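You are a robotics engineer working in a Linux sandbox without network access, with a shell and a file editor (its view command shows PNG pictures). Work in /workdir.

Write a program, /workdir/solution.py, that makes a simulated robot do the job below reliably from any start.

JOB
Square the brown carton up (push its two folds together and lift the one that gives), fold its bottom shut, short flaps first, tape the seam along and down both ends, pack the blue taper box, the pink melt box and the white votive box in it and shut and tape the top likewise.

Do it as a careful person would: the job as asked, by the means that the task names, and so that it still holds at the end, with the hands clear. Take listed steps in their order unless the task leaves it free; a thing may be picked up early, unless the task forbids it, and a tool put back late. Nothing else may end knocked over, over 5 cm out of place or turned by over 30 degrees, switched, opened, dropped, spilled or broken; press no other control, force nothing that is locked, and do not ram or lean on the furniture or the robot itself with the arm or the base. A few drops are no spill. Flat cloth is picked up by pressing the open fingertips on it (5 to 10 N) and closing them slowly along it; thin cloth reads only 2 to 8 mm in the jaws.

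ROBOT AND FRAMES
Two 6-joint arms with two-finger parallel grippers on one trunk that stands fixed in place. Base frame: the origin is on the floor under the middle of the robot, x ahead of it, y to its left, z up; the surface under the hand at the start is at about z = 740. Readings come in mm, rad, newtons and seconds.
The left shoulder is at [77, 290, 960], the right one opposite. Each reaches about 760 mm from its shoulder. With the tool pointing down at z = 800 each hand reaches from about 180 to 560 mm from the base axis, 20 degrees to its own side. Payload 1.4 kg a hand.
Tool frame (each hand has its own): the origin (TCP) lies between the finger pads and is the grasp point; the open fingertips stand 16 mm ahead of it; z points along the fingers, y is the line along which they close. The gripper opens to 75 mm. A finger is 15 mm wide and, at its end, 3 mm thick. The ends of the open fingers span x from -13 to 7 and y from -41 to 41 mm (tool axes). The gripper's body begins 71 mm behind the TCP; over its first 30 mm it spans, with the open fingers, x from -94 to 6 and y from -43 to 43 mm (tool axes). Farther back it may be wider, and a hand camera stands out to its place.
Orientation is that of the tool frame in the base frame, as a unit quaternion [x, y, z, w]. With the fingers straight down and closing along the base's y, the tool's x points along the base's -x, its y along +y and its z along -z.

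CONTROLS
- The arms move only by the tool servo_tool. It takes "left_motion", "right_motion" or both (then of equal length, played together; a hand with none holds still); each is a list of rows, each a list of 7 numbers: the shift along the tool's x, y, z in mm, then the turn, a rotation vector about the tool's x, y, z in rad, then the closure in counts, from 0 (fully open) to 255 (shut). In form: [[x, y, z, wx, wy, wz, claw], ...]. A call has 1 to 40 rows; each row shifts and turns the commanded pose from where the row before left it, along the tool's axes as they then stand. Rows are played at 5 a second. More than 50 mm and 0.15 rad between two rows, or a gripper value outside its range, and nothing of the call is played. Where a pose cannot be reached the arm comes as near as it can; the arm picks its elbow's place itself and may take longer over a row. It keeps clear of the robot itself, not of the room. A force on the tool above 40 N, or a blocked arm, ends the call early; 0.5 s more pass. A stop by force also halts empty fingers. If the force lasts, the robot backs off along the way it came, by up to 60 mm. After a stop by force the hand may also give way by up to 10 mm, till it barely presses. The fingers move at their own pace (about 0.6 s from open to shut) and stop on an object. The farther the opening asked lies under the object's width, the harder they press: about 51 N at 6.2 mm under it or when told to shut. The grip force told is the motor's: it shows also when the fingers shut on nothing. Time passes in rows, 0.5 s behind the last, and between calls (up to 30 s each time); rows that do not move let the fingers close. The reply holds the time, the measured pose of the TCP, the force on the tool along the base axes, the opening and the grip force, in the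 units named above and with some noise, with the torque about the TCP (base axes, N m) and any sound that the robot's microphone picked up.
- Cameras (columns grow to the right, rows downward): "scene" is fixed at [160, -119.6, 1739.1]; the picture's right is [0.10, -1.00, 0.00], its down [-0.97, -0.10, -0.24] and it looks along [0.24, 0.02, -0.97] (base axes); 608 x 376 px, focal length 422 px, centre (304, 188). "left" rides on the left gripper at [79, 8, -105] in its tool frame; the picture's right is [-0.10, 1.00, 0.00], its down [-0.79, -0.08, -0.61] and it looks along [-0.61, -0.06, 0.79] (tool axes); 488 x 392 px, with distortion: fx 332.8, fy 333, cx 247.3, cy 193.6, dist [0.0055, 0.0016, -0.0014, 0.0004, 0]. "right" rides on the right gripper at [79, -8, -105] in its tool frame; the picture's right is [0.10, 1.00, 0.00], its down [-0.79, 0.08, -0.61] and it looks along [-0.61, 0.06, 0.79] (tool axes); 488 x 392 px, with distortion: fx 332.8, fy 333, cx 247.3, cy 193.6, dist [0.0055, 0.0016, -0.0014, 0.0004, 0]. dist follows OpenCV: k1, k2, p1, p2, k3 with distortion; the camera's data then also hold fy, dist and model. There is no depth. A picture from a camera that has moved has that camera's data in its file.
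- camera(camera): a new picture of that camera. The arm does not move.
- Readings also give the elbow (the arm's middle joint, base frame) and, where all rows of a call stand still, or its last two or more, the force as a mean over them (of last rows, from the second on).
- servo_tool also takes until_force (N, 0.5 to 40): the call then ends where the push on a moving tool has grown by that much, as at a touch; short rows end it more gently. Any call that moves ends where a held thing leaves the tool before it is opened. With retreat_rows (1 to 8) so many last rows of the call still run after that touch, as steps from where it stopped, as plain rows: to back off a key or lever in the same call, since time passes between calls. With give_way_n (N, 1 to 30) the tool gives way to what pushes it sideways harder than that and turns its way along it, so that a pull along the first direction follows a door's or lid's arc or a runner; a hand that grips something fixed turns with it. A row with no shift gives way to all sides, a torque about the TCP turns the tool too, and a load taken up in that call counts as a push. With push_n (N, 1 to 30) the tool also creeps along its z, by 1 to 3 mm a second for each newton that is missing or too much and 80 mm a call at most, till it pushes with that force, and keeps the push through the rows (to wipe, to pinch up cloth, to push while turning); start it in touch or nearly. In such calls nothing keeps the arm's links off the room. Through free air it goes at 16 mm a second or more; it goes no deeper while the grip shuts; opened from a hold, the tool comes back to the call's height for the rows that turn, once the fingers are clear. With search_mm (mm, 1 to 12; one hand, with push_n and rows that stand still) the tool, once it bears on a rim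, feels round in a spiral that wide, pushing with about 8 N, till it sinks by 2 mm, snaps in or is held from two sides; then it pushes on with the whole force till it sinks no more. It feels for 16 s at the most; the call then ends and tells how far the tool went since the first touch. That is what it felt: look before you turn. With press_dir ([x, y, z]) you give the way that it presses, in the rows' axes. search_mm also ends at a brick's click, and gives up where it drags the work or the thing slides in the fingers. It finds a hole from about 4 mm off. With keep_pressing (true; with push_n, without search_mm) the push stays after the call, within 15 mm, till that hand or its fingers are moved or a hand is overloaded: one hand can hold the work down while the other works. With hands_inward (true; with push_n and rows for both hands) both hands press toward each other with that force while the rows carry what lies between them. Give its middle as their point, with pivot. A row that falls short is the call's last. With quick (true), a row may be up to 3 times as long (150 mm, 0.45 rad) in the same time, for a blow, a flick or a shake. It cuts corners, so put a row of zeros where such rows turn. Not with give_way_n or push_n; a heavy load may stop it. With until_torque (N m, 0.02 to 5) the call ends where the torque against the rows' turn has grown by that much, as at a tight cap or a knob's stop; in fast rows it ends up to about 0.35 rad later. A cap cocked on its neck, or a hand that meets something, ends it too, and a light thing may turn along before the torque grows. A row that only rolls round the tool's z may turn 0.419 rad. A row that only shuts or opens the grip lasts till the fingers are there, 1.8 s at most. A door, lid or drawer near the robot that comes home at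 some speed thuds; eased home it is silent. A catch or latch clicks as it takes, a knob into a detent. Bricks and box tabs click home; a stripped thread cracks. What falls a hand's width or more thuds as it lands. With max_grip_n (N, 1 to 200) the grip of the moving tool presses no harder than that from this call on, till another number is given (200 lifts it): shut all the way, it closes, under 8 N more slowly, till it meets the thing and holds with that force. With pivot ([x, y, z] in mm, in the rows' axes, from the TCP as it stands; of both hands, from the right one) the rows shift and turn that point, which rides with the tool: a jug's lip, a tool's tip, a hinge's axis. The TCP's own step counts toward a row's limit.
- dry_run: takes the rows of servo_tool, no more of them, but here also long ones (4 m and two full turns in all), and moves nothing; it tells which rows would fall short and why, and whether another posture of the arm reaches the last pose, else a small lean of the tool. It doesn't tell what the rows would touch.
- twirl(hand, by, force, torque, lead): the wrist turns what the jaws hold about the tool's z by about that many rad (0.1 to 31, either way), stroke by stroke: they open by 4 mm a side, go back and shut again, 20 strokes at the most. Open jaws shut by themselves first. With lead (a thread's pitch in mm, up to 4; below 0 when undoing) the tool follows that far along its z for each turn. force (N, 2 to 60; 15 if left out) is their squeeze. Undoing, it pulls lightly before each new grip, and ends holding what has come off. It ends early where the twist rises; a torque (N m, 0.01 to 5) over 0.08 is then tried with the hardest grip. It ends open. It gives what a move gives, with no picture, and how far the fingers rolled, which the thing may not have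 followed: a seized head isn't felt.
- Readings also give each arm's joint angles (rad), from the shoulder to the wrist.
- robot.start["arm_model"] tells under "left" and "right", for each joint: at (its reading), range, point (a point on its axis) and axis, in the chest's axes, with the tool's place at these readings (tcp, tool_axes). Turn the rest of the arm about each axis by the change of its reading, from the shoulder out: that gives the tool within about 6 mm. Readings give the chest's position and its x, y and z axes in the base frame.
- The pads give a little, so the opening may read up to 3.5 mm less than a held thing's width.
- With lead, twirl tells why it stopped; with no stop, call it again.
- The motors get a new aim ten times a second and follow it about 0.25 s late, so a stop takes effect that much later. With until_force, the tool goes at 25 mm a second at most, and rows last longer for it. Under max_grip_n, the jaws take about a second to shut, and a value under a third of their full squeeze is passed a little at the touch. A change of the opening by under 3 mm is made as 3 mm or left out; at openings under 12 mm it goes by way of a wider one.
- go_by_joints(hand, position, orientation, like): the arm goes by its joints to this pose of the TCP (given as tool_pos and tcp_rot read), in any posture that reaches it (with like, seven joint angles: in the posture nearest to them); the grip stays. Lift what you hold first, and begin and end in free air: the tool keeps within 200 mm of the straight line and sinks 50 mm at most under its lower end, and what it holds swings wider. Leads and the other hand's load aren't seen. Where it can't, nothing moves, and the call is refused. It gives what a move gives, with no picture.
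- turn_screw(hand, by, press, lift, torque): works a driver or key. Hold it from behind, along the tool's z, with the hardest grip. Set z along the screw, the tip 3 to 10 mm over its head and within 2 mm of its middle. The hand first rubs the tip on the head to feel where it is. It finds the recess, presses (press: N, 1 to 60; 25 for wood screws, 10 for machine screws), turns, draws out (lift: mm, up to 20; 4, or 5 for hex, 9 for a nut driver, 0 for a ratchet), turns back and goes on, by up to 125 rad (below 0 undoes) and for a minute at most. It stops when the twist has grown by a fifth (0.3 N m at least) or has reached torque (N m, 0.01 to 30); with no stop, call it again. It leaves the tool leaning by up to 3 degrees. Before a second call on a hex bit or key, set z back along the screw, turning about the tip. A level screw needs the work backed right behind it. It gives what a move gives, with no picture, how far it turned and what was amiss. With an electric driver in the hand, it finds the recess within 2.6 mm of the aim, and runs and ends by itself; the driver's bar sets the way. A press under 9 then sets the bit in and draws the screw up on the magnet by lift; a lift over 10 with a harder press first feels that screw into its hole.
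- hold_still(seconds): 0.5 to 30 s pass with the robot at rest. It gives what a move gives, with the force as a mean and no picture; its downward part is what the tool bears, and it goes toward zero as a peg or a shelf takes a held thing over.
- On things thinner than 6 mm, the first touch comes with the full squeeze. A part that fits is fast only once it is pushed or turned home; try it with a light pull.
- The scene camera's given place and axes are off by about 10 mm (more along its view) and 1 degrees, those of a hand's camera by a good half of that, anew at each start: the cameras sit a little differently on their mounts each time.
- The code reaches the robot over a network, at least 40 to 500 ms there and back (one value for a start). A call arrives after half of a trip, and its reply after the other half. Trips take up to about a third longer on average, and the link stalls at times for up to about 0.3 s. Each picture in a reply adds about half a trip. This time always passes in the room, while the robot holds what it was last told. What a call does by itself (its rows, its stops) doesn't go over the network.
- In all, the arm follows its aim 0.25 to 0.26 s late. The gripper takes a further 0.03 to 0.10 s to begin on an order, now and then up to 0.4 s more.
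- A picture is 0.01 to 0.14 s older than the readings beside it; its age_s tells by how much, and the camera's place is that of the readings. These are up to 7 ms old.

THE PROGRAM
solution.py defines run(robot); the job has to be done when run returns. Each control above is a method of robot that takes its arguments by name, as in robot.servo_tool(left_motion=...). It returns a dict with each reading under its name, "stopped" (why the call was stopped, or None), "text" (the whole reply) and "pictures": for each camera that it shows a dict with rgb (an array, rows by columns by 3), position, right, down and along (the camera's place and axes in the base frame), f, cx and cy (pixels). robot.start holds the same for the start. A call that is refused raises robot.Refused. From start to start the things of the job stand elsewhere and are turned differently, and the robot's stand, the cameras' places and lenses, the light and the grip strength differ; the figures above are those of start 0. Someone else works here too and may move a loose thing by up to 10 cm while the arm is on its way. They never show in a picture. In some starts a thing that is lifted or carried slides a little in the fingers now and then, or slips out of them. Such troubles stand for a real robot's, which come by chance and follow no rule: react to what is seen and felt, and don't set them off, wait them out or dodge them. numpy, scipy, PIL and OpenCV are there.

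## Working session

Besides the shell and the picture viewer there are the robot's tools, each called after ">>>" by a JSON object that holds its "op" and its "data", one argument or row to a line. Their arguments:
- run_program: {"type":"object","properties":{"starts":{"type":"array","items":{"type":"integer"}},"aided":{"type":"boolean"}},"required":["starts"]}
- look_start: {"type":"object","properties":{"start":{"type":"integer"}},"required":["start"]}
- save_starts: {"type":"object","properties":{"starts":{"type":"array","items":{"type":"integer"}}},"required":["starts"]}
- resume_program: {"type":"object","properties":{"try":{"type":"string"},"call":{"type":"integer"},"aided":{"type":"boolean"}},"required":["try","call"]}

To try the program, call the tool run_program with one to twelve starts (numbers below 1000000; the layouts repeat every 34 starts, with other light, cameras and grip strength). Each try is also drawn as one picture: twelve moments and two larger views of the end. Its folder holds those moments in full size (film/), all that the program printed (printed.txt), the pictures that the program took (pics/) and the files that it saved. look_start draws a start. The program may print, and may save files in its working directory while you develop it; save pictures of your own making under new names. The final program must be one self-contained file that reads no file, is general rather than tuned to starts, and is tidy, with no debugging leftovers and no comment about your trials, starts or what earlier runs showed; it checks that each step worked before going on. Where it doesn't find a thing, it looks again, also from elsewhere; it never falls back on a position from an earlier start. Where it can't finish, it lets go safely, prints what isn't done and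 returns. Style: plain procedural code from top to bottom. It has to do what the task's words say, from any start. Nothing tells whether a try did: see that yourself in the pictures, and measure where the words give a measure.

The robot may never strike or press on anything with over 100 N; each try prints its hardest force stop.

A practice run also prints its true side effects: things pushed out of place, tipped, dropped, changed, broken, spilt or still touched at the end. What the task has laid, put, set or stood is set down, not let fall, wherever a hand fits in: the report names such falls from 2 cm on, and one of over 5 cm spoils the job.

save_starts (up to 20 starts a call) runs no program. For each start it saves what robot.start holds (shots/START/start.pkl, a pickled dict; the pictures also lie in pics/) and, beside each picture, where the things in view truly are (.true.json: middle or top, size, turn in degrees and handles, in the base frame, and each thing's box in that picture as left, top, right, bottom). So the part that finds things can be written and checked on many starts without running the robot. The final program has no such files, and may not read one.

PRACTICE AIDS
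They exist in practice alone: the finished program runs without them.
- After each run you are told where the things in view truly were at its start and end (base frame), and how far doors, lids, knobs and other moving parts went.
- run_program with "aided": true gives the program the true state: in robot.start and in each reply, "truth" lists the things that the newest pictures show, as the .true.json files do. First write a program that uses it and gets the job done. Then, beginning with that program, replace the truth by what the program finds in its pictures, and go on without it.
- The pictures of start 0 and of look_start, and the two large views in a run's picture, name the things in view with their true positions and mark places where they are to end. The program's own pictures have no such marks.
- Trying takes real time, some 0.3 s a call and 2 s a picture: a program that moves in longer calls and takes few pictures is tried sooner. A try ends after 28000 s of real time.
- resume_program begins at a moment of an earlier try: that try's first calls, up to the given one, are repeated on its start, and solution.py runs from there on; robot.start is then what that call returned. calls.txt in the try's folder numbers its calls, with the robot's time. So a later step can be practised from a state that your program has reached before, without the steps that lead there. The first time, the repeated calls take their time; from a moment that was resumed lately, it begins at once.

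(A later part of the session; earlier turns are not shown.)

```bash
cd /workdir && cat src/c_steps.py
```

```text
# ---------------------------------------------------------------- the carton

LENGTH, WIDTH, DEPTH, FLAP, BOARD = 210.0, 150.0, 101.0, 75.0, 3.5


def sides(carton):
    """Directions along the standing carton (toward the left arm) and across it (toward the robot)."""
    return heading(carton['yaw']), heading(carton['yaw'] + 90)


def hinge(carton, name):
    """Middle of an upper flap's crease and the way in which the flap folds."""
    along, across = sides(carton)
    sign = 1 if name.startswith('near') else -1
    top = vec(*carton['middle'][:2], carton['rim'])
    if name.endswith('end'):
        return top + along * sign * LENGTH / 2 - Z * BOARD, -sign * heading(carton['yaw'] + carton['shear'])
    return top + heading(carton['yaw'] + 90 + carton['shear']) * sign * WIDTH / 2, -sign * across


def drag_flat(flat, middle, yaw):
    """Slides the flat carton with a fingertip of each hand pressing on it."""
    def spot(hand, share):
        turned = flat['yaw'] + wrap(yaw - flat['yaw']) * share
        return flat['middle'] + (middle - flat['middle']) * share + about(Z, turned) @ spots[hand]

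    def touch(hand, share, height, force=None, offset=0):
        point = spot(hand, share) + Z * height + offset
        out = heading(bearing(point - shoulder(hand)))
        return way(point, nearest(hand, point, frame(-Z, -out)), force, 0)

    across = about(Z, -(flat['yaw'] + wrap(yaw - flat['yaw']) / 2)) @ Y
    across = across * min(125 / max(abs(across[0]), 1e-3), 100 / max(abs(across[1]), 1e-3))
    spots = dict(left=across, right=-across)
    for hand in HANDS:
        travel(hand, touch(hand, 0, 50))
    move({hand: [touch(hand, 0, 14)] for hand in HANDS}, tries=1)
    play({hand: [touch(hand, 0, 9, -Z * 3), touch(hand, 0, 9, -Z * 8)] for hand in HANDS}, shift=5)
    lag = {hand: level(place(hand)) - level(spot(hand, 0)) for hand in HANDS}
    for shares in ((0.25, 0.5), (0.75, 1), (1,), (1,)):
        missing = {hand: level(spot(hand, shares[-1]) + lag[hand]) - level(place(hand)) for hand in HANDS}
        if shares == (1,) and max(map(norm, missing.values())) < 8:
            break
        for hand in HANDS:
            adopt(hand, [Z])
        play({hand: [touch(hand, share, 9, unit(missing[hand]) * 2.5 - Z * 8, lag[hand]) for share in shares] for hand in HANDS}, shift=12)
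    for hand in HANDS:
        adopt(hand, [Z])
    tips = {hand: place(hand) + Z * 45 for hand in HANDS}
    play({hand: [way(tips[hand], nearest(hand, tips[hand], pose(hand)[1]))] for hand in HANDS}, shift=15)
    park()


def pin_lower_layer(flat):
    """Stands the left fingertip on the lower flap, where it outreaches the upper one or that has risen from it."""
    right, ahead = heading(flat['yaw']), heading(flat['yaw'] + 90)
    tilt = 38 if flat['open'] > 17 else 30
    pin = frame(right * sin(14) - Z * cos(tilt) + ahead * sin(tilt), ahead * 0.42 - right)
    edge = flat['middle'] - right * 60 - ahead * (DEPTH / 2 + FLAP)
    if flat['open'] > 17:
        travel('left', way(edge - ahead * 25 + Z * 50, pin, gap=0))
        move(dict(left=[way(edge + ahead * 6 + Z * 20, pin)]), tries=2)
        play(dict(left=[way(edge + ahead * 13 + Z * 3.5, pin, -Z * force) for force in (2, 7, 14)]), shift=6)
        return edge + ahead * 13 + Z * 3.5, pin

    spot = flat['middle'] - right * 50 + ahead * 45
    down = nearest('right', spot + Z * 45, frame(-Z - right * 0.45, right))
    travel('right', way(spot + Z * 75, down, gap=0))
    travel('left', way(edge - ahead * 20 + Z * 50, pin, gap=0))
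    move(dict(left=[way(edge - ahead * 20 + Z * 17, pin)], right=[way(spot + Z * 18, down)]), tries=1)
    foot = edge - ahead * 20 + Z * 3
    play(dict(left=[way(foot, pin, -Z * force) for force in (3, 8, 12)],
              right=[way(spot + Z * 9, down, -Z * force) for force in (3, 10, 19)]), shift=6)
    pressed = place('left')[2]
    play(dict(left=[way(foot, pin, -Z * 4), way(foot, pin, -Z * 1.5)]))
    edge[2] = place('left')[2]
    adopt('left', [Z])
    play(dict(left=[way(edge - ahead * 6, pin, -Z), way(edge, pin, ahead * 3.5 - Z / 2)]), shift=4)
    edge = edge + ahead * ((place('left') - edge) @ ahead)
    for attempt in range(4):
        adopt('left', [ahead])
        play(dict(left=[way(edge + Z * 7 + ahead * 4, pin, ahead * 3.5 + Z)]), shift=3)
        if place('left')[2] - edge[2] > 5:
            break
    play(dict(left=[way(edge + Z * 5 + ahead * 6, pin, ahead * 4)]), shift=5)
    seat = edge + Z * 3.5 + ahead * 6
    play(dict(left=[way(seat, pin, ahead * push - Z * force) for push, force in ((4, 2), (4.5, 5), (4, 8), (2.5, 14))]), shift=3)
    print('    dz', place('left')[2] - pressed)
    lift_off('right', 40)
    return (seat, pin) if 1.5 < place('left')[2] - pressed < 6.5 else None


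def square_up(flat):
    """Holds the lower layer down with a fingertip, pushes the far fold toward the other and lifts it."""
    right, ahead = heading(flat['yaw']), heading(flat['yaw'] + 90)
    crease = flat['middle'] + right * 35

    def fold(angle, force=0.0, out=0, up=0):
        radius = np.interp(angle, [0, 15, 45], [148, 148, 132]) + out
        lean = np.interp(angle, [0, 15, 60], [25, 25, 50])
        point = crease + right * radius * cos(angle) + Z * (radius * sin(angle) + up)
        R = frame(-right * sin(lean) - Z * cos(lean), -ahead) @ about(Z, np.interp(angle, [75, 120], [0, -35]))
        return way(point - ahead * np.interp(angle, [15, 90], [55, 62]), R, -right * force, 0)

    def lift(*stations):
        for angle, force in stations:
            hold = way(seat, pin, ahead * 1.5 + right * min(angle / 15, 3) - Z * min(14 + angle / 6, 19))
            if not play(dict(right=[fold(angle, force)], left=[hold]), shift=7, rest=0):
                return False
        return place('left')[2] > foot[2] - 3.5 and norm(place('left') - foot) < 25

    def show(tag): print('    ', tag, ints(10 * (place('left') - foot)), ints(place('right')), end=''); state()
    seated = pin_lower_layer(flat)
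    if seated:
        (seat, pin), foot = seated, place('left')
        first = flat['open'] - 4 if flat['open'] > 17 else 0
        travel('right', fold(first, out=22, up=45))
        move(dict(right=[fold(first, out=22, up=0 if first else 12)]), tries=1)
        if not first:
            play(dict(right=[fold(0, out=20, up=-2)]), shift=8)
            play(dict(right=[fold(0, 2, out=-4), fold(0, 4, out=-4)]), shift=6); show('touch')
            crease = crease + right * ((place('right') - crease) @ right - 148)
            adopt('right', [right, Z])
            play(dict(right=[fold(*step) for step in ((0, 4.5), (4, 4.5), (8, 4.5), (16, 4))]), shift=6)
        reached = first
        for angles in ((25, 35), (45, 55), (65, 75), (85, 95), (105, 115, 125), (135, 143, 150)):
            if angles[-1] > first:
                good = lift(*[(angle, np.interp(angle, [25, 45], [3, 1.5])) for angle in angles if angle > first]); show(angles[-1])
                reached = angles[-1]
                if not good:
                    break
        play(dict(right=[fold(angle) for angle in range(reached, reached // 3, -10)]), shift=15)
        p, R = pose('right')
        move(dict(right=[(p + right * 20 + Z * 10, R), (p + right * 40 + Z * 30, R), (p + right * 60 + Z * 60, R)]), rest=0)
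    p, R = pose('left')
    move(dict(left=[(p + Z * 12, R), (p + Z * 28 - ahead * 22, R), (p + Z * 90 - ahead * 28 - right * 60, R)]), rest=0)


def stand_up(edge, inward, middle, yaw, tall, camera):
    """Takes the lying carton by the edge of its upper flap and stands it with that flap on top.

    `inward` points from that edge into the carton; the flap ends on the carton's side toward `yaw`.
    """
    def hold(crease, azimuth, pitch, back=0, gap=None):
        down = heading(azimuth) * cos(pitch) - Z * sin(pitch)
        side = heading(azimuth + 90 * camera)
        fingers = down * cos(30) - side * sin(30)
        return way(crease - down * 42 + side * 15 - fingers * back, frame(fingers, side), gap=gap, on=0 * TIP)

    start, azimuth = edge + inward * FLAP, bearing(inward)
    end = vec(*middle[:2], TABLE + tall) + heading(yaw) * (WIDTH / 2 + 2)
    travel('right', hold(start + Z * 10, azimuth, 26, 105, 75))
    move(dict(right=[hold(start - Z * 20, azimuth, 26, 70)]), tries=1)
    move(dict(right=[hold(start - Z * 16, azimuth, 26, 40), hold(start - Z * 8, azimuth, 26)]), tries=1)
    play(dict(right=[hold(start - Z * 4, azimuth, 26, gap=37), hold(start, azimuth, 26, gap=0)]), rest=4, max_grip_n=200)
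    state('pinched')
    path = []
    for share, pitch, height in ((0.05, 40, 225), (0.2, 60, 248), (0.4, 85, tall + 49), (0.6, 96, tall + 24), (1, 96, tall + 14)):
        crease = level(start + (end - start) * share) + Z * height
        path.append(hold(crease, azimuth + wrap(yaw - azimuth) * share, pitch))
    play(dict(right=path), shift=20)
    play(dict(right=[hold(end, yaw, 92)]), shift=8)
    grip('right', 45)
    lift_off('right', 75)


def carry(carton, middle, yaw):
    """Slides the open carton to another place, holding it by its near long flap."""
    def hold(share, up=0, gap=None):
        turned = carton['yaw'] + wrap(yaw - carton['yaw']) * share
        point = (level(carton['middle'] + (middle - carton['middle']) * share) + heading(turned + 90) * (WIDTH / 2 + 2)
                 + Z * (carton['rim'] - TABLE + 48 + up))
        return way(point, nearest('right', point, frame(-Z, camera * heading(turned)), 0 * TIP), gap=gap, on=0 * TIP)

    camera = np.sign(heading(carton['yaw'] + wrap(yaw - carton['yaw']) / 2) @ (shoulder('right') - middle))
    travel('right', hold(0, 65, 56), tries=1)
    move(dict(right=[hold(0)]), tries=1)
    if grip('right', 0) > 1:
        move(dict(right=[hold(0.5, 2), hold(1, 2)]), tries=1, shift=15)
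    grip('right', 40)
    lift_off('right', 75)


def nip(point, yaw, tilt, roll, gap, out=0, force=0, lift=0):
    """Waypoints for both hands with their fingertips on the carton's long walls, on either side of a point."""
    along, ways = heading(yaw), {}
    for hand, outward in (('left', np.cross(along, Z)), ('right', np.cross(Z, along))):
        tip = point + outward * (WIDTH / 2 + BOARD + 3 + out)
        R = frame(-outward * cos(tilt) - Z * sin(tilt), Z * sin(roll) + along * cos(roll))
        ways[hand] = [way(tip, nearest(hand, tip, R, margin=5 + tilt / 6), Z * lift - outward * force, gap)]
    return ways


def align(carton, middle, yaw):
    """Slides and turns the closed carton between the open fingers of both hands."""
    start, end = carton['middle'] + Z * 115, middle + Z * 115
    for hand in HANDS:
        travel(hand, nip(start + Z * 25, carton['yaw'], 30, 90, 60, 40)[hand][0])
    move(nip(start, carton['yaw'], 30, 90, 60, 12), tries=1)
    for turned, shifted in ((0, 0), (0.33, 0), (0.67, 0), (1, 0.2), (1, 1)):
        play(nip(start + (end - start) * shifted, carton['yaw'] + (yaw - carton['yaw']) * turned, 30, 90, 60, 0, 5), shift=10, rest=0)
    play(nip(end, yaw, 30, 90, 60), shift=5)
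    move(nip(end + Z * 10, yaw, 30, 90, 60, 40))


def turn_over(carton):
    """Nips the carton under its middle of mass, lifts it, lets it swing over and sets it down."""
    yaw = carton['yaw']
    point = carton['middle'] + heading(yaw) * 2
    def show(t):
        snap('scene'); T = DEV['seen']; r = vec(*DEV['truth']['brown carton']['centre'])
        print('  ', t, ints(place('left')), ints(place('right')), ints(LINK['now']['left_ft_force']), ints(LINK['now']['right_ft_force']), ints(r), DEV['truth']['brown carton']['yaw'], DEV['truth']['brown carton']['tilt'], [(k[13:], ints(T[k]['centre'])) for k in T if k.endswith(('left wall', 'right wall'))])
    move(nip(point + Z * 125, yaw, 14, 0, 0, 35))
    move(nip(point + Z * 80, yaw, 9, 0, 0, 10), tries=1)
    for force in (2, 11):
        play(nip(point + Z * 80, yaw, 9, 0, 0, 0, force), shift=5)
    show('nipped')
    for up, tilt, roll in ((130, 9, 0), (175, 9, 0), (175, 9, 45), (175, 9, 90), (140, 9, 95), (112, 11, 95), (98, 15, 95), (80, 17, 95)):
        play(nip(point + Z * up, yaw, tilt, roll, 0, 0, 11, 0.7 * (up > 120)), shift=8, turn=0.08); show((up, roll))
    play(nip(point + Z * 95, yaw, 17, 95, 0), shift=5)
    move(nip(point + Z * 125, yaw, 25, 90, 0, 45), shift=15); show('free')


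def lift_off(hand, rise):
    """Raises the hand straight up."""
    point, R = place(hand), pose(hand)[1]
    move({hand: [way(point + Z * up, nearest(hand, point + Z * up, R)) for up in (rise / 3, rise * 2 / 3, rise)]})


RAMP = vec(-25, 0, -3)   # on the sloping back of the shut fingers


def fold_flap(hand, carton, name):
    """Presses a standing flap over by its edge with the sloping back of the fingers, then flat with their tips."""
    crease, inward = hinge(carton, name)
    short = name.endswith('end')
    if not short:
        crease = crease + sides(carton)[0] * 25

    def at(point, tilt, force=None, on=RAMP):
        return way(point, nearest(hand, point, frame(-Z * cos(tilt) - inward * sin(tilt), -inward), on), force, 0, on)

    def edge(angle):
        return crease + inward * (76 * sin(angle) - 2 * cos(angle)) + Z * (76 * cos(angle) + 2 * sin(angle))

    tilt = 37 if short else 33
    travel(hand, at(edge(0) - inward * 8 + Z * 34, tilt))
    move({hand: [at(edge(0) - inward * 8 + Z * 10, tilt)]}, tries=1)
    for angle, push, press in ((0, 1, 4), (14, 2, 8), (28, 2, 8), (42, 2, 8), (56, 1, 8), (70, 0, 9)):
        move({hand: [at(edge(angle), tilt, inward * push - Z * press)]}, shift=8)
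    tip = level(place(hand)) + Z * (crease[2] - TABLE)
    for up, lean, press in ((8, 5, 10), (0, 11, 11), (-10, 17, 10), (-16, 22, 8))[:4 if short else 2]:
        adopt(hand, [Z])
        play({hand: [at(tip + Z * up, tilt - lean, -Z * press, TIP)]}, shift=8)
    move({hand: [at(tip + Z * 15 - inward * 5, 20, -Z * 2, TIP), at(tip + Z * 45 - inward * 12, 20, None, TIP),
                 at(tip + Z * 105 - inward * 15, 15, None, TIP)]}, shift=10, rest=0)


def crease_flap(carton, name):
    """Squeezes a half-folded short flap toward the inside of its wall, so that it stays down."""
    crease, inward = hinge(carton, name)
    across = unit(np.cross(Z, inward))
    across = across * np.sign(across @ sides(carton)[1])

    def at(outer, gap, up, press=0):
        point = crease + inward * (gap / 2 - outer) + across * 22 + Z * up
        return way(point, nearest('right', point, frame(across * 0.08 - Z, across)), -Z * press, gap)

    travel('right', at(15, 58, 95))
    move(dict(right=[at(15, 58, 50)]), tries=1)
    for step in ((15, 58, 28, 2), (15, 58, 8, 6), (14, 57, -12, 7), (9, 50, -30, 6), (6, 44, -44, 4)):
        adopt('right', [Z])
        play(dict(right=[at(*step)]), shift=8)
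    for gap in (34, 24):
        adopt('right', [Z])
        play(dict(right=[at(5, gap, -46, 3)]), rest=3, max_grip_n=25)
    move(dict(right=[at(6, 36, -44, 2), at(8, 44, -30, 1), at(10, 50, -10), at(12, 52, 30), at(12, 52, 100)]), shift=10, rest=0)


def shove_contents(carton, spread=True):
    """Pushes the upper boxes from the far end under the near flap, out of the far flap's way."""
    crease, inward = hinge(carton, 'far end')
    across = sides(carton)[1]

    def at(inside, height, lean, gap=0, push=0):
        point = level(crease + inward * inside + across * 22) + Z * height
        R = frame(across * 0.08 - Z * cos(lean) - inward * sin(lean), across)
        return way(point, nearest('right', point, R), inward * push, gap)

    travel('right', at(45, 200, 15))
    move(dict(right=[at(30, 140, 25), at(12, 95, 28)]), tries=1); state('above')
    move(dict(right=[at(7, 70, 28), at(7, 52, 28)]), tries=1); snap('right'); state('in')
    for step in ((16, 54, 24, 20, 1), (26, 58, 22, 45, 1), (40, 62, 20, 75, 1)) if spread else ((30, 52, 20, 0, 2), (55, 52, 10, 0, 3), (80, 52, 5, 0, 3)):
        move(dict(right=[at(*step)]), shift=6, rest=2); snap('right'); state(str(step))
    move(dict(right=[at(50, 75, 10, 20), at(55, 130, 5, 0), at(55, 200, 5)]), shift=15)


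def hold_shut(carton):
    """Presses both long flaps flat with the left fingers astride the seam, and keeps them so."""
    along = sides(carton)[0]
    point = vec(*carton['middle'][:2], carton['rim']) + along * 55
    R = frame(-along * sin(35) - Z * cos(35), along)
    travel('left', way(point + Z * 100, R, gap=75))
    move(dict(left=[way(point + Z * 60, R)]), tries=2)
    for height, gap, force in ((42, 70, 4), (30, 58, 10), (18, 46, 12), (8, 40, 13), (4, 40, 15)):
        move(dict(left=[way(point + Z * height, R, -Z * force, gap)]), shift=8, rest=2)


# ---------------------------------------------------------------- the boxes

SIZES = {'blue': (165, 48, 26), 'pink': (105, 52, 34), 'white': (125, 44, 40)}


def on_box(box, grasp, up=0.0, gap=None):
    """The left fingers astride a box; the grasp gives their place along it and their tilt toward that end."""
    ahead, pitch = grasp
    along = heading(box['yaw'])
    point = box['middle'] + along * ahead + Z * (max(SIZES[box['name']][2] - 20, 9) + up)
    R = frame(along * sin(pitch) - Z * cos(pitch), along)
    return way(point, nearest('left', point, R, weights=(3, 1, 3), margin=5), gap=gap)


def take_box(box, grasp):
    length, width, height = SIZES[box['name']]
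    travel('left', on_box(box, grasp, 65, 75), tries=1)
    move(dict(left=[on_box(box, grasp)]), tries=2, shift=15)
    held = abs(grip('left', 0, 25) - width) < 7
    p, R = pose('left')
    inside = [(*(R.T @ (box['middle'] + heading(box['yaw']) * share * (length / 2 - 22) + Z * height / 2 - p)), 32) for share in (-1, 0, 1)]
    HAND['left'].update(load=(Z * 1.5, np.array(inside[1][:3])), held=inside)
    move(dict(left=[on_box(box, grasp, 70)]), shift=15)
    return held


def let_go(box, grasp):
    HAND['left'].update(load=None, held=[])
    grip('left', SIZES[box['name']][1] + 7)


def lay_box(box, grasp):
    travel('left', on_box(box, grasp, 60))
    move(dict(left=[on_box(box, grasp, 12)]), tries=1)
    move(dict(left=[on_box(box, grasp, -1)]), shift=6)
    let_go(box, grasp)
    move(dict(left=[on_box(box, grasp, 65)]))


def hook_box(box):
    """Draws a box nearer with the fingertips behind its far side."""
    length, width, height = SIZES[box['name']]
    out = heading(bearing(box['middle'] - shoulder('left')))
    along, across = (v * np.sign(v @ out) for v in (heading(box['yaw']), heading(box['yaw'] + 90)))
    for back in np.linspace(0, length / 2 - 16, 5):
        spot = box['middle'] - along * back + across * (width / 2 + 20)
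        if norm(spot - level(shoulder('left'))) < 700:
            break

    def at(pull, up):
        point = spot - unit(across + out) * pull + Z * up
        return way(point, nearest('left', point, frame(-Z, np.cross(Z, out)), weights=(1, 1, 0.5), margin=5), gap=0)

    travel('left', at(25, height + 45))
    move(dict(left=[at(0, height + 12), at(0, height - 14)]), tries=1, shift=12)
    move(dict(left=[at(90, height - 16)]), shift=10)
    move(dict(left=[at(82, height + 10), at(85, height + 60)]))


def pack_box(box, grasp, carton, first=None):
    """Lowers the held box to its place in the carton; it may go down at `first` and slide over from there."""
    start = box if first is None else dict(box, middle=first)
    clear = carton['rim'] + FLAP + 20 - box['middle'][2]
    travel('left', on_box(start, grasp, clear), tries=1); snap('left'); state('over')
    for up in np.linspace(clear, 6, 5)[1:]:
        move(dict(left=[on_box(start, grasp, up)]), shift=12); snap('left'); state('up %d' % up)
    if first is not None:
        move(dict(left=[on_box(box, grasp, 5)]), shift=8, tries=1)
    move(dict(left=[on_box(box, grasp, 0)]), shift=8)
    let_go(box, grasp); snap('left', 'scene'); state('laid')
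    for up in np.linspace(0, clear, 4)[1:]:
        move(dict(left=[on_box(box, grasp, up)]), shift=15, rest=0)


# ---------------------------------------------------------------- the tape gun
# Its frame: origin in the roller, x along the handle toward the roller, y toward the roll of tape.

def on_handle(back, tilt, camera, up=0):
    """Where the tool holds the handle, in the gun's frame; camera is 1 for the camera toward the roller."""
    return vec(-back, 35, up), frame(vec(sin(tilt), 0, -cos(tilt)), camera * vec(cos(tilt), 0, sin(tilt)))


def holding(gun, grasp, back=0, gap=None):
    R = gun[1] @ grasp[1]
    return way(gun[0] + gun[1] @ grasp[0] - R[:, 2] * back, R, gap=gap, on=0 * TIP)


def shift_gun(gun, goal):
    """Lays the gun down in another pose."""
    grasp = on_handle(205, 0, -1)
    travel('right', holding(gun, grasp, 75, 60))
    move(dict(right=[holding(gun, grasp)]), tries=2)
    grip('right', 0)
    play(dict(right=[holding(gun, grasp, 22), holding(goal, grasp, 22)]))
    play(dict(right=[holding(goal, grasp)]), shift=10)
    grip('right', 60)
    lift_off('right', 90)


def take_gun(gun):
    grasp = on_handle(210, 20, 1, 6)
    travel('right', holding(gun, grasp, 90, 60))
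    move(dict(right=[holding(gun, grasp)]), tries=2)
    grip('right', 0)
    inside = [(*(grasp[1].T @ (vec(x, y, 0) - grasp[0])), r) for x, y, r in ((-280, 35, 22), (-109, 62, 60), (-50, 20, 32), (0, 0, 28))]
    HAND['right'].update(load=(Z * 4, np.array(inside[1][:3])), held=inside)
    p, R = holding(gun, grasp)[:2]
    play(dict(right=[(p + Z * 90, R)]))
    return grasp


def lay_gun(gun, grasp):
    p, R = holding(gun, grasp)[:2]
    travel('right', (p + Z * 70, R))
    move(dict(right=[(p + Z * 15, R)]), tries=1)
    HAND['right'].update(load=None, held=[])
    play(dict(right=[(p, R)]), shift=6)
    grip('right', 60)
    move(dict(right=[holding(gun, grasp, 90)]))


def tape_seam(carton, grasp, only=False):
    """Rolls tape up the far end, along the seam and down the near end, and cuts it."""
    along, across = sides(carton)
    top = vec(*carton['middle'][:2], carton['rim'] + BOARD / 2)
    roller = grasp[1].T @ -grasp[0]
    wall, deck = LENGTH / 2 + 14.5, 13.0

    def at(ahead, up, slope, push=0.0, press=0.0):
        nose = -(along * cos(slope) + Z * sin(slope))
        R = frame(np.cross(nose, Z * cos(slope) - along * sin(slope)), nose) @ grasp[1]
        return way(top + along * ahead + Z * up, R, along * push - Z * press, on=roller)

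    def roll(*stations):
        for station in stations:
            adopt('right', [along, Z], roller)
            play(dict(right=[at(*station)]), shift=6, turn=0.05)
            P = place('right', roller) - top; print('   #%d' % DEV['n'], station, ints((P @ along, P @ across, P[2])))

    if only: return at, roll
    travel('right', at(-wall - 40, -20, 86))
    move(dict(right=[at(-wall - 14, -55, 86)]), tries=2)
    snap('left')
    roll((-wall, -55, 86, 1), (-wall, -55, 86, 4.5), (-wall, -35, 86, 4.5, -1), (-wall, -17, 86, 4.5, -1), (-wall - 3, -8, 85), (-wall - 3, 22, 80))
    move(dict(right=[at(-80, 22, 76)]), shift=8)
    roll((-80, deck, 76, 0, 2), (-80, deck, 76, 0, 5), (-60, deck, 78, 1, 5), (-40, deck, 78, 1, 5))
    snap('left'); state('half')
    point, R = place('left'), pose('left')[1]
    move(dict(left=[way(point, R), way(point + Z * 25 + along * 10, R, gap=0)]), shift=10)
    point = top + along * 45 - across * 58
    R = nearest('left', point, frame(-0.45 * along + 0.5 * across - 0.7 * Z, along))
    move(dict(left=[way(point + Z * 25, R), way(point + Z * 6, R)]), tries=1)
    play(dict(left=[way(point, R, -Z * 4)]))
    adopt('left', [Z])
    play(dict(left=[way(point, R, -Z * force) for force in (9, 14, 18)]))
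    state('steady')
    roll(*[(ahead, deck, slope, 0, 5) for ahead, slope in ((-15, 75), (15, 70), (45, 62), (70, 52), (88, 43))])
    snap('left', 'scene'); state('end of top')
    roll((92, 22, 40))
    for station in ((wall + 14, 22, 38), (wall + 14, -10, 38), (wall + 10, -45, 38)):
        move(dict(right=[at(*station)]), shift=8); snap('left')
    state('before wall')
    roll((wall, -45, 38, -2), (wall, -45, 38, -4.5)); snap('left', 'scene'); state('pressed')
    return at, roll
```

```bash
cd /workdir && cat src/dev.py src/dev2.py body.py body_main.py body_turn.py body_full.py mk.sh pr.sh mock.py off.py tr.py cam.py
```

```text
# ======== dev harness
import pickle, glob, os, json, time, sys
np.set_printoptions(precision=1, suppress=True, linewidth=170)
DEV = dict(n=0, states={}, truth={}, seen={}, loud=0)
def ints(v): return '(' + ','.join('%d' % round(a) for a in v) + ')'
def notes(r):
    return ' | '.join(l for l in r['text'].split('\n') if l and not l.startswith(('stops so far', 'left_', 'right_', 'time_s', 'chest', 'left joints', 'right joints', 'truth')))
def _truth(r):
    if isinstance(r.get('truth'), list):
        DEV['seen'] = {t['name']: t for t in r['truth']}; DEV['truth'].update(DEV['seen'])
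def keep():
    DEV['states'][DEV['n']] = pickle.dumps((HAND, ROOM, {k: v for k, v in LINK['now'].items() if k not in ('pictures', 'arm_model')}, DEV['truth']))
def dump():
    keep(); pickle.dump(dict(states=DEV['states'], arm=ARM), open('states.pkl', 'wb')); json.dump(DEV.get('marks', []), open('marks.json', 'w'))
_call = call
def call(control, **kw):
    if 'before' in DEV and DEV['before'] != DEV['n']: pass
    r = _call(control, **kw); DEV['n'] += 1; _truth(r)
    if control != 'camera' and notes(r): print('   #%d' % DEV['n'], notes(r)[:200])
    return r
_play = play
def play(ways, *a, **kw):
    if not DEV.get('inmove'): keep()
    ok = _play(ways, *a, **kw); keep()
    if DEV['loud']:
        out = '#%d' % DEV['n']
        for h in ways:
            q, Q = pose(h); p, R = ways[h][-1][:2]
            out += ' %s %s e%s r%s F%s w%.0f' % (h[0].upper(), ints(p + R @ TIP), ints(q + Q @ TIP - p - R @ TIP), ints(np.degrees(rotvec(Q @ R.T))), ints(LINK['now'][h + '_ft_force']), opening(h))
        print(out, end=''); state()
    return ok
def state(tag=''):
    out = ' ' + (tag and '#%d %ds %s' % (DEV['n'], LINK['now']['time_s'], tag))
    for k, t in sorted(DEV['seen'].items()):
        if k == 'brown carton': out += ' root%s y%d t%d' % (ints(t['centre']), t['yaw'], t['tilt'])
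        elif k.startswith('brown carton') and 'now' in t and abs(t['now']) > 2.5 and 'back wall' not in k: out += ' %s=%d' % (''.join(w[0] for w in k.split()[2:]), t['now'])
        elif 'gun' in k and DEV.get('gun') or ' box' in k and DEV.get('boxes'): out += ' %s%s y%d t%d' % (k[0].upper(), ints(t['centre']), t['yaw'], t['tilt'])
    print(out); keep()
def sig(r): return [round(r['time_s'], 1)] + [round(v) for v in [*r['left_tool_pos'], *r['right_tool_pos']]]
def mark(name):
    call('hold_still', seconds=0.5); DEV.setdefault('marks', []).append((name, DEV['n'], sig(LINK['now']))); state('== ' + name)
def stages(robot, *steps, first=None, last=None):
    at = None
    if robot.start.get('time_s', 0) > 0:
        me = np.array(sig(robot.start)); best = None
        for f in sorted(glob.glob('/workdir/runs/*/marks.json'))[-150:]:
            for name, n, s in json.load(open(f)):
                d = np.abs(me - s) @ ([5] + [1] * 6)
                if best is None or d < best[0]: best = d, f.split('/')[-2], name, n
        print('resumed', best); begin(robot, best[1], best[3]); at = best[2]
    else: begin(robot)
    at = first or at
    for step in steps:
        if at and step.__name__ != at: continue
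        if not at: mark(step.__name__)
        at = None; step(); dump()
        if step.__name__ == last: break
    mark(steps[steps.index(step) + 1].__name__ if step is not steps[-1] else 'end')
def begin(robot, run=None, n=0):
    LINK.update(robot=robot, now=robot.start); DEV['n'] = n
    if run:
        old = pickle.load(open(glob.glob('/workdir/runs/%s*' % run)[0] + '/states.pkl', 'rb'))
        ARM.update(old['arm']); DEV['states'] = {k: v for k, v in old['states'].items() if k <= n}
        if n not in DEV['states']: print('WARNING: state of call', max(DEV['states']))
        hand, room, now, DEV['truth'] = pickle.loads(DEV['states'][max(DEV['states'])]); HAND.update(hand); ROOM.update(room)
        if 'left_tool_pos' not in robot.start: LINK['now'] = now
    else: load_arms(robot.start)
    _truth(robot.start)
def run(robot):
    import traceback
    try: body(robot)
    except Exception: print(" <- ".join("%s:%d" % (f.name, f.lineno) for f in traceback.extract_tb(sys.exc_info()[2])[::-1]), repr(sys.exc_info()[1]))
    dump()
def snap(*names):
    for n in names: call('camera', camera=n)
    keep()
def ang(n): return DEV['truth'].get('brown carton ' + n, {}).get('now')
def true_shear(): return ang('left wall') if 'brown carton left wall' in DEV['seen'] else ang('right wall') if 'brown carton right wall' in DEV['seen'] else 180 - (ang('back wall') or 178)
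def true_carton():
    t = DEV['truth']['brown carton']; e = heading(t['yaw']); phi = true_shear(); r = vec(*t['centre'])
    up = r[2] < 830
    d = about(Z, -phi if up else phi) @ e; k = np.cross(Z, e) * (-1 if up else 1)
    c = r + d * 75 + k * 1.75
    yaw = 135 + wrap(t['yaw'] - 135, 180)
    return dict(middle=level(c), yaw=yaw, shear=wrap(bearing(d) - yaw - 90, 180), rim=r[2] + 50.5)
def true_gun():
    t = DEV['truth']['green tape gun']
    return vec(*t['centre']) + about(Z, t['yaw']) @ vec(141, -52, 0), about(Z, t['yaw'])
def true_flat():
    t = DEV['truth']['brown carton']
    return dict(middle=level(vec(*t['centre']) + heading(t['yaw']) * 75), yaw=t['yaw'], open=true_shear())
def true_lying():
    t = DEV['truth']['brown carton']; e = heading(t['yaw']); a = np.cross(Z, e); phi = true_shear()
    return vec(*t['centre']) + Z * (3.5 + 150 * sin(phi)) + e * 150 * cos(phi) - a * 125.5, a
def standing():
    c = true_carton(); ROOM['blocks'] = [(c['middle'], heading(c['yaw']), (118, 88), c['rim'] + 77)]; return c
if os.environ.get('MOCK'):
    def true_lying(): return vec(315, -45, 893), X
    def true_carton(): return dict(middle=vec(*DEV.get('mc', (450, -120)), 740), yaw=DEV.get('me', 145), shear=0, rim=916 if not ROOM.get('upright') else 843)
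def whole(h,q,gap=None):
    P,r=balls(h,q,gap); pts=forward(h,q)[2]
    return np.vstack([P,[pts[1]+(pts[2]-pts[1])*t for t in (0,0.33,0.66,1)]]),np.r_[r,[50]*4]
def apart(A,B): return (np.linalg.norm(A[0][:,None]-B[0][None],axis=2)-A[1][:,None]-B[1][None]).min()
def margin(h,q):
    rng=ARM[h]['range']; return np.degrees(np.minimum(q-rng[:,0]-[0,0,0.35,0,0,0],rng[:,1]-q)).min()
def shelf(h,q):
    P,r=balls(h,q); out=np.column_stack([P[:,0]-160,P[:,2]-870])
    return (np.linalg.norm(np.maximum(out,0),axis=1)+np.minimum(out.max(axis=1),0)-r).min()
if os.environ.get('MOCK'):
    _plan=plan
    def plan(ways,*a):
        st=_plan(ways,*a); n=len(next(iter(st.values()))); worst=[1e3,1e3,1e3]
        for i in range(1,n):
            q={h:(st[h][i]['q'] if h in st else HAND[h]['q']) for h in HANDS}
            worst=np.minimum(worst,[apart(whole('left',q['left']),whole('right',q['right'])),min(shelf(h,q[h]) for h in st),min(margin(h,q[h]) for h in st)])
        if worst[0]<25 or worst[1]<10 or worst[2]<3:
            import traceback
            print('CHECK #%d'%DEV['n'],'apart %d shelf %d margin %d'%tuple(worst),[('%s:%d'%(f.name,f.lineno)) for f in traceback.extract_stack() if f.name not in('play','move','plan','travel')][-1])
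        return st
def peek(hand, target, frm, dist=260):
    """camera of hand looks at target from direction frm"""
    cam = vec(79, 8 if hand == 'left' else -8, -105); look = unit(vec(-0.61, 0, 0.79)); best = None
    for roll in range(0, 360, 30):
        z = -unit(frm); C = frame(z, np.cross(z, Z) + 1e-3 * X) @ about(Z, roll); R = C @ frame(look, X).T
        p = target + unit(frm) * dist - R @ cam; q = posture(hand, p, R)
        if q is not None and clearance(hand, q) > 15 and (best is None or margin(hand, q) > best[0]): best = margin(hand, q), p, R
    if best is None: return print('no peek')
    travel(hand, best[1:]); snap(hand)
def true_box(name):
    t = [v for k, v in DEV['truth'].items() if k.startswith(name) and k.endswith('box')][0]
    c = level(t['centre']); az = bearing(c - shoulder('left'))
    return dict(name=name, middle=c, yaw=az + 180 + wrap(t['yaw'] - az, 180))
def contents():
    c = true_carton(); a, b = sides(c)
    print('    contents', [(k[0], ints(((vec(*t['centre']) - c['middle']) @ a, (vec(*t['centre']) - c['middle']) @ b, t['foot_top_z'][0], t['foot_top_z'][1], wrap(t['yaw'] - c['yaw'], 180), t['tilt']))) for k, t in DEV['seen'].items() if k.endswith(' box')], ints(c['middle'][:2]), '%d' % c['yaw'])
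def body(robot):
    begin(robot, '074', 275); ROOM['upright'] = 1; DEV.update(mc=(434, -38), me=176, boxes=1)
    def take(name, grasp):
        box = true_box(name); room = clearance('left', posture('left', *on_box(box, grasp, 40)[:2]), 75); print(name, 'clear', room)
        if room < 0 and not os.environ.get('MOCK'): raise Trouble('near')
        take_box(box, grasp)
    snap('scene')
    carry(standing(), vec(440, -130, 740), 180); DEV.update(mc=(440, -130), me=180); park(); snap('scene'); standing()
    take('pink', (0, 0)); lay_box(dict(name='pink', middle=vec(315, 420, 740), yaw=270), (0, 0)); snap('left')
    take('blue', (0, 0)); lay_box(dict(name='blue', middle=vec(390, 240, 740), yaw=180), (0, 0)); park(); snap('scene')
    carry(standing(), vec(415, -25, 740), 230); DEV.update(mc=(415, -25), me=50); park(); snap('scene'); mark('carried'); standing()
    for name in ('blue', 'pink', 'white'):
        c = standing(); c['yaw'] = 50 + wrap(c['yaw'] - 50, 180); along, across = sides(c)
        grasp = (15, 15) if name == 'blue' else (30, 4)
        take(name, grasp)
        if name == 'blue': pack_box(dict(name=name, middle=c['middle'] + Z * 8, yaw=c['yaw']), grasp, c)
        if name == 'pink': pack_box(dict(name=name, middle=c['middle'] - along * 40 + Z * 34, yaw=c['yaw'] + 90), grasp, c)
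        if name == 'white': pack_box(dict(name=name, middle=c['middle'] + along * 2 + Z * 34, yaw=c['yaw'] + 90), grasp, c, c['middle'] + along * 25 + Z * 34)
        park(); snap('scene'); contents(); mark(name)
def body(robot):
    CX = 420; DEV.update(mc=(CX, -85), me=125); MOCK = os.environ.get('MOCK')
    TC, TE = (435, -100), 143
    def s_drag():
        park(); snap('scene'); drag_flat(true_flat(), vec(470, -135, 740), -93); snap('scene')
    def s_square():
        for attempt in range(3):
            square_up(true_flat() if not MOCK else dict(middle=vec(470,-135,740),yaw=-93,open=attempt*25))
            flat = true_flat(); ROOM['blocks'] = [(flat['middle'] + Y * 75, Y, (140, 130), 900)]
            park(); snap('scene'); state('squared')
            if true_shear() > 75: break
    def s_stand():
        stand_up(*true_lying(), vec(CX, -85, 740), 125 + 90, 176, -1); snap('scene'); standing(); park(); snap('scene')
    def s_short():
        for name in ('near end', 'far end'):
            fold_flap('right', standing(), name); snap('right'); state(name)
            crease_flap(standing(), name); park(); snap('scene'); state('creased')
    def s_long():
        carry(standing(), vec(*TC, 740), TE); DEV.update(mc=TC, me=TE); park(); snap('scene'); state('carried')
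        for name in ('far side', 'near side'):
            fold_flap('left', standing(), name); park(); snap('scene'); state(name)
    def s_hold():
        DEV.update(mc=TC, me=TE); hold_shut(standing())
    def s_gun():
        c = true_carton(); ROOM['blocks'] = [(c['middle'], heading(c['yaw']), (110, 80), c['rim'] + 5)]
        gun = vec(462, -443, 769) + about(Z, 6) @ vec(141, -52, 0), about(Z, 6); ROOM['home'] = gun
        roll = vec(425, -415, 769); G = about(Z, 68); goal = roll - G @ vec(-109, 62, 0), G
        shift_gun(gun, goal); snap('right'); DEV['gun'] = 1; state('gun')
        if 'green tape gun' in DEV['seen'] and not MOCK: goal = true_gun()
        ROOM['gun'] = goal; ROOM['grasp'] = take_gun(goal); snap('right'); state('taken')
    def s_tape():
        DEV.update(mc=TC, me=TE); ROOM['carton'] = true_carton()
        tape_seam(ROOM['carton'], ROOM['grasp'])
    def end():
        c = ROOM['carton']; along, across = sides(c); p, R = pose('right')
        move(dict(right=[(p + along * 25, R), (p + along * 25 + Z * 100, R)]), shift=10); lift_off('left', 60); snap('scene')
        park('left'); lay_gun(ROOM['gun'], ROOM['grasp']); park(); snap('scene')
        top = vec(*c['middle'][:2], c['rim'])
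        peek('left', top + along * 105 - Z * 30, along + Z * 0.8 - across * 0.3); park()
        peek('right', top - along * 105 - Z * 30, -along + Z * 0.9 + across * 0.6); park()
    stages(robot, s_drag, s_square, s_stand, s_short, s_long, s_hold, s_gun, s_tape, end)
def body(robot):
    begin(robot, '063', 234); DEV.update(mc=(420, -122), me=148)
    snap('scene'); c = true_carton(); ROOM['blocks'] = [(c['middle'], heading(c['yaw']), (110, 80), 920)]
    align(c, vec(425, -50, 740), 180); snap('scene'); state('aligned'); DEV.update(mc=(435, -60), me=177)
    c = true_carton(); print(c)
    turn_over(c); ROOM['upright'] = 1
    standing(); park(); snap('scene'); mark('upright')
def body(robot):
    begin(robot); park(); snap('scene'); state('start')
    flat = true_flat()
    drag_flat(flat, vec(470, -135, 740), -93); snap('scene'); state('dragged')
    square_up(true_flat() if not os.environ.get('MOCK') else dict(middle=vec(470,-135,740),yaw=-93)); state('squared')
    flat = true_flat(); ROOM['blocks'] = [(flat['middle'] + Y * 75, Y, (140, 130), 900)]
    park(); snap('scene'); state('parked')
    stand_up(*true_lying(), vec(450, -120, 740), 145 + 90, 176, -1); snap('scene'); state('stood')
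    if not os.environ.get('MOCK') and DEV['truth']['brown carton']['centre'][2] < 840: return
    for hand, name in (('right', 'near end'), ('right', 'far end'), ('left', 'far side'), ('left', 'near side')):
        standing(); park(); snap('scene'); state(name)
        fold_flap(hand, standing(), name, hand == 'right'); DEV['loud'] = 0
    park(); snap('scene'); state('folded')
    hold_shut(standing()); state('held')
    c = true_carton(); ROOM['blocks'] = [(c['middle'], heading(c['yaw']), (110, 80), c['rim'] + 5)]
    gun = vec(462, -443, 769) + about(Z, 6) @ vec(141, -52, 0), about(Z, 6); ROOM['home'] = gun
    roll = vec(425, -415, 769); G = about(Z, 68); goal = roll - G @ vec(-109, 62, 0), G
    shift_gun(gun, goal); snap('right'); DEV['gun'] = 1; state('gun')
    if 'green tape gun' in DEV['seen']: goal = true_gun()
    ROOM['gun'] = goal; ROOM['grasp'] = take_gun(goal); snap('right'); state('taken')
    ROOM['carton'] = true_carton()
    tape_seam(ROOM['carton'], ROOM['grasp'])
cat src/a_motion.py $(ls src/b_*.py 2>/dev/null) src/c_steps.py $(ls src/d_*.py 2>/dev/null) src/dev.py src/dev2.py body.py > solution.py && if [ -n "$1" ]; then python mock.py "$@" | grep -E 'MOCK|Trouble|Error|CHECK' | cut -c1-220 | tail -${T:-24}; fi
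cat runs/$1*/printed.txt | sed -E 's/ [bflr]bf=(89|90)//g; s/ [lr]w=(89|90)//g; s/ t90//g; s/ t0//g; s/ \(the readings are from after the stop\)//; s/; the commanded pose is now the measured one//' | cut -c1-${W:-170}
"""mock.py START | RUN CALL : runs solution.py on a kinematic stand-in (no physics)."""
import sys,glob,pickle,os,runpy,numpy as np,kin,lay,traceback
from scipy.spatial.transform import Rotation as Rot
class Mock:
    class Refused(Exception): pass
    def __init__(s,start,run=None,n=0):
        s.M,s.start=kin.load(start); s.q={h:s.M[h]['at'].copy() for h in s.M}; s.truth=list(lay.things(start).values()); s.t=0; s.claw={h:0 for h in s.M}
        s.pics=s.start['pictures']
        if run:
            st=pickle.load(open(run+'/states.pkl','rb'))['states']; H,room,now,truth=pickle.loads(st[max(k for k in st if k<=n)])
            s.q={h:H[h]['q'] for h in H}; s.cmd={h:H[h]['aim'] for h in H}; s.claw={h:H[h]['claw'] for h in H}
            s.truth=[dict(v,name=k) for k,v in truth.items()]
            s.t=now['time_s']; s.start=s.reply(); s.start.update({k:now[k] for k in ('left_tool_pos','right_tool_pos')})
        else:
            s.cmd={h:kin.fk(s.M[h],s.q[h])[:2] for h in s.M}; s.start=dict(s.start,truth=s.truth)
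    def reply(s):
        r=dict(time_s=s.t,stopped=None,text='',pictures={},truth=s.truth)
        for h in s.M:
            p,R=kin.fk(s.M[h],s.q[h])[:2]
            r.update({h+'_tool_pos':p.tolist(),h+'_tcp_rot':Rot.from_matrix(R).as_quat().tolist(),h+'_ft_force':[0,0,0],h+'_moment':[0,0,0],h+'_gripper_width':75-s.claw[h]/255*75,h+'_finger_force':0,h+'_joint angles':np.insert(s.q[h],2,0).tolist()})
        return r
    def servo_tool(s,**kw):
        LAG=np.radians([0.4,1.0,1.05,1.3,1.0,0.85])
        for h in s.M:
            rows=kw.get(h+'_motion') or []
            assert len(rows)<=40
            for r in rows:
                assert np.linalg.norm(r[:3])<=50 and np.linalg.norm(r[3:6])<=0.15 and 0<=r[6]<=255,r
                p,R=s.cmd[h]; s.cmd[h]=(p+R@r[:3],R@Rot.from_rotvec(r[3:6]).as_matrix()); s.claw[h]=r[6]
                q,e=kin.ik(s.M[h],*s.cmd[h],s.q[h])
                if e>3: print('MOCK: out of reach',h,s.cmd[h][0],e)
                s.q[h]=np.clip(s.q[h],q-LAG,q+LAG)
        s.t+=0.8+0.2*max(len(kw.get(h+'_motion') or []) for h in s.M)
        return s.reply()
    def hold_still(s,seconds): s.t+=seconds; return s.reply()
    def camera(s,camera): return dict(pictures={camera:s.pics[camera]},text='',truth=s.truth)
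if len(sys.argv)>2:
    run=glob.glob('/workdir/runs/%s*'%sys.argv[1])[0]; r=Mock(int(run.split('start')[1])%34,run,int(sys.argv[2]))
else: r=Mock(int(sys.argv[1]))
os.makedirs('/tmp/mock',exist_ok=True); os.chdir('/tmp/mock'); os.environ['MOCK']='1'
runpy.run_path('/workdir/solution.py')['run'](r); print('MOCK END, time %.0f'%r.t)
"""offline use of the sources"""
import pickle,glob,os

for f in sorted(glob.glob('/workdir/src/[a-d]_*.py'))+['/workdir/src/dev.py','/workdir/src/dev2.py']: exec(open(f).read())
class Rb: start=pickle.load(open('/workdir/shots/18/start.pkl','rb'))
begin(Rb)
def states(run): return pickle.load(open(glob.glob('/workdir/runs/%s*'%run)[0]+'/states.pkl','rb'))['states']
def at_call(run,n):
    st=states(run); H,room,now,DEV['truth']=pickle.loads(st[max(k for k in st if k<=n)]); DEV['seen']=DEV['truth']
    HAND.update(H); ROOM.update(room); LINK['now']=now
"""tr.py RUN first last : hands and carton per call"""
import sys
exec(open('off.py').read())
st=states(sys.argv[1])
for k in sorted(st):
    if int(sys.argv[2])<=k<=int(sys.argv[3]):
        H,room,now,T=pickle.loads(st[k]); LINK['now']=now; HAND.update(H); DEV['truth']=DEV['seen']=T
        out='#%d'%k
        for h in (sys.argv[4:] or HANDS):
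            g=H[h]['goal']; out+=' %s%s e%s F%s w%d'%(h[0].upper(),ints(place(h)),ints(place(h)-g[0]-g[1]@TIP),ints(now[h+'_ft_force']),opening(h))
        print(out,end=''); state()
import numpy as np, json, cv2
def loadcam(f):
    c=json.load(open(f[:-4]+'.json')); 
    for k in('position','right','down','along'): c[k]=np.array(c[k])
    c['rgb']=cv2.imread(f)[:,:,::-1]
    return c
def ray(c,u,v):
    x=(u-c['cx'])/c['f'];y=(v-c['cy'])/c.get('fy',c['f'])
    return c['right']*x+c['down']*y+c['along']
def onz(c,u,v,z):
    d=ray(c,u,v);return c['position']+d*(z-c['position'][2])/d[2]
def proj(c,P):
    d=np.asarray(P,float)-c['position'];z=d@c['along']
    return np.stack([c['cx']+c['f']*(d@c['right'])/z,c['cy']+c.get('fy',c['f'])*(d@c['down'])/z],-1)
def ortho(c,z,x0,x1,y0,y1,s=3,grid=50):
    xs=np.arange(x1,x0,-1/s);ys=np.arange(y1,y0,-1/s)
    X,Y=np.meshgrid(xs,ys,indexing='ij')
    uv=proj(c,np.stack([X,Y,np.full_like(X,z)],-1)).astype(np.float32)
    im=cv2.remap(np.ascontiguousarray(c['rgb']),uv[...,0],uv[...,1],cv2.INTER_CUBIC)
    if grid:
        for x in range(int(np.ceil(x0/grid))*grid,int(x1),grid):
            r=int((x1-x)*s);cv2.line(im,(0,r),(im.shape[1],r),(0,0,255),1);cv2.putText(im,str(x),(0,r-2),0,0.4,(255,0,0))
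        for y in range(int(np.ceil(y0/grid))*grid,int(y1),grid):
            r=int((y1-y)*s);cv2.line(im,(r,0),(r,im.shape[0]),(0,0,255),1);cv2.putText(im,str(y),(r,10),0,0.4,(255,0,0))
    return im
```

```bash
cd /workdir && ls runs/077_start28 && cat runs/077_start28/printed.txt | cut -c1-260 | head -80; tail -5 runs/077_start28/calls.txt | cut -c1-200; ls runs/077_start28/pics | head -60
```

```text
calls.txt
film
film.png
marks.json
pics
printed.txt
solution.py
states.pkl
pink clear 51.9967825036083
blue clear 46.994082414405284
 #325 683s == carried B(391,241,764) y0 t90 root(354,21,792) y52 t90 P(320,417,757) y88 t0 W(555,207,760) y157 t0
blue clear 45.8700836044726
 #333 705s over B(416,-17,961) y-130 t97 root(354,21,792) y52 t90 bbf=89 fbf=90 lbf=89 lw=89 rbf=89 rw=89 P(320,417,757) y88 t0 W(555,207,760) y157 t0
 #335 707s up 143 B(416,-21,910) y-129 t92 root(354,21,792) y52 t90 bbf=89 fbf=90 lbf=89 lw=89 rbf=89 rw=89 P(320,417,757) y88 t0 W(555,207,760) y157 t0
 #337 709s up 97 B(417,-18,866) y-128 t90 root(354,21,792) y52 t90 bbf=89 fbf=90 lbf=89 lw=89 rbf=89 rw=89 P(320,417,757) y88 t0 W(555,207,760) y157 t0
 #339 711s up 51 B(417,-18,818) y-128 t90 root(354,21,792) y52 t90 bbf=89 fbf=90 lbf=89 lw=89 rbf=89 rw=89 P(320,417,757) y88 t0 W(555,207,760) y157 t0
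   #340 the left forearm leant on something, up to 6 N
 #341 713s up 6 B(431,-35,794) y-128 t96 root(355,19,800) y52 t93 bbf=89 fbf=90 lbf=89 lw=89 rbf=89 rw=89 P(320,417,757) y88 t0 W(555,207,760) y157 t0
   #342 the left forearm leant on something, up to 16 N
   #343 the left forearm leant on something, up to 15 N
 #345 717s laid B(435,-40,773) y-128 t88 root(355,20,797) y52 t92 bbf=89 btf=-3 fbf=90 lbf=89 lw=89 rbf=89 rw=89 P(320,417,757) y88 t0 W(555,207,760) y157 t0
   #346 the left forearm leant on something, up to 14 N
    contents [('b', '(0,18,747,774,2,180)'), ('p', '(291,347,740,774,36,0)'), ('w', '(270,32,740,780,-75,0)')] (414,-25) 52
 #352 736s == blue B(400,-14,761) y-126 t180 root(353,21,792) y52 t90 P(320,417,757) y88 t0 W(555,207,760) y157 t0
pink clear 51.96494311259357
 #359 753s over B(400,-14,761) y-126 t180 root(353,21,792) y52 t90 bbf=89 lbf=89 lw=89 rbf=89 rw=89 P(395,-51,956) y-36 t14 W(555,207,760) y157 t0
 #361 755s up 124 B(400,-14,761) y-126 t180 root(353,21,792) y52 t90 bbf=89 lbf=89 lw=89 rbf=89 rw=89 P(389,-53,920) y-37 t9 W(555,207,760) y157 t0
 #363 757s up 84 B(400,-14,761) y-126 t180 root(353,21,792) y52 t90 bbf=89 lbf=89 lw=89 rbf=89 rw=89 P(394,-56,875) y-37 t5 W(555,207,760) y157 t0
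 #365 759s up 45 B(400,-14,761) y-126 t180 root(353,21,792) y52 t90 bbf=89 lbf=89 lw=89 rbf=89 rw=89 P(392,-54,835) y-37 t1 W(555,207,760) y157 t0
 #367 761s up 6 B(400,-14,761) y-126 t180 root(353,21,792) y52 t90 bbf=89 lbf=89 lw=89 rbf=89 rw=89 P(395,-55,794) y-37 t1 W(555,207,760) y157 t0
 #371 765s laid B(400,-14,761) y-126 t180 root(353,21,792) y52 t90 bbf=89 lbf=89 lw=89 rbf=89 rw=89 P(394,-55,791) y-37 t0 W(555,207,760) y157 t0
    contents [('b', '(0,18,747,774,2,180)'), ('p', '(-36,-2,773,808,-89,0)'), ('w', '(270,32,740,780,-75,0)')] (414,-25) 52
 #377 778s == pink B(400,-14,761) y-126 t180 root(353,21,792) y52 t90 P(394,-55,791) y-37 t0 W(555,207,760) y157 t0
white clear 57.949976613200306
 #387 800s over B(400,-14,761) y-126 t180 root(353,21,792) y52 t90 bbf=89 lbf=89 lw=89 rbf=89 rw=89 P(394,-55,791) y-37 t0 W(432,3,966) y143 t13
 #389 802s up 124 B(400,-14,761) y-126 t180 root(353,21,792) y52 t90 bbf=89 lbf=89 lw=89 rbf=89 rw=89 P(394,-55,791) y-37 t0 W(428,-1,918) y142 t7
 #391 804s up 84 B(400,-14,761) y-126 t180 root(353,21,792) y52 t90 bbf=89 lbf=89 lw=89 rbf=89 rw=89 P(394,-55,791) y-37 t0 W(433,-6,879) y142 t4
 #393 806s up 45 B(400,-14,761) y-126 t180 root(353,21,792) y52 t90 bbf=89 lbf=89 lw=89 rbf=89 rw=89 P(394,-55,791) y-37 t0 W(427,-1,838) y142 t2
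 #395 808s up 6 B(400,-14,761) y-126 t180 root(353,21,792) y52 t90 bbf=89 lbf=89 lw=89 rbf=89 rw=89 P(394,-55,791) y-37 t0 W(429,-2,798) y142 t1
 #401 815s laid B(400,-14,761) y-126 t180 root(353,21,792) y52 t90 lbf=89 lw=89 rbf=89 rw=89 P(387,-66,791) y-33 t0 W(419,-18,794) y142 t0
    contents [('b', '(0,18,747,774,2,180)'), ('p', '(-49,-4,773,808,-85,0)'), ('w', '(9,1,773,814,-89,0)')] (414,-25) 52
 #407 827s == white B(400,-14,761) y-126 t180 root(353,21,792) y52 t90 P(387,-66,791) y-33 t0 W(419,-18,794) y143 t0
403 818.9 s servo_tool
404 820.5 s servo_tool
405 826.3 s servo_tool
406 826.5 s camera
407 827.8 s hold_still
327_scene.json
327_scene.png
338_scene.json
338_scene.png
351_left.json
351_left.png
365_scene.json
365_scene.png
376_scene.json
376_scene.png
385_left.json
385_left.png
387_left.json
387_left.png
389_left.json
389_left.png
391_left.json
391_left.png
393_left.json
393_left.png
396_left.json
396_left.png
397_scene.json
397_scene.png
403_scene.json
403_scene.png
411_left.json
411_left.png
413_left.json
413_left.png
415_left.json
415_left.png
417_left.json
417_left.png
419_left.json
419_left.png
422_left.json
422_left.png
423_scene.json
423_scene.png
428_scene.json
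428_scene.png
439_left.json
439_left.png
441_left.json
441_left.png
443_left.json
443_left.png
445_left.json
445_left.png
447_left.json
447_left.png
452_left.json
452_left.png
453_scene.json
453_scene.png
458_scene.json
458_scene.png
```

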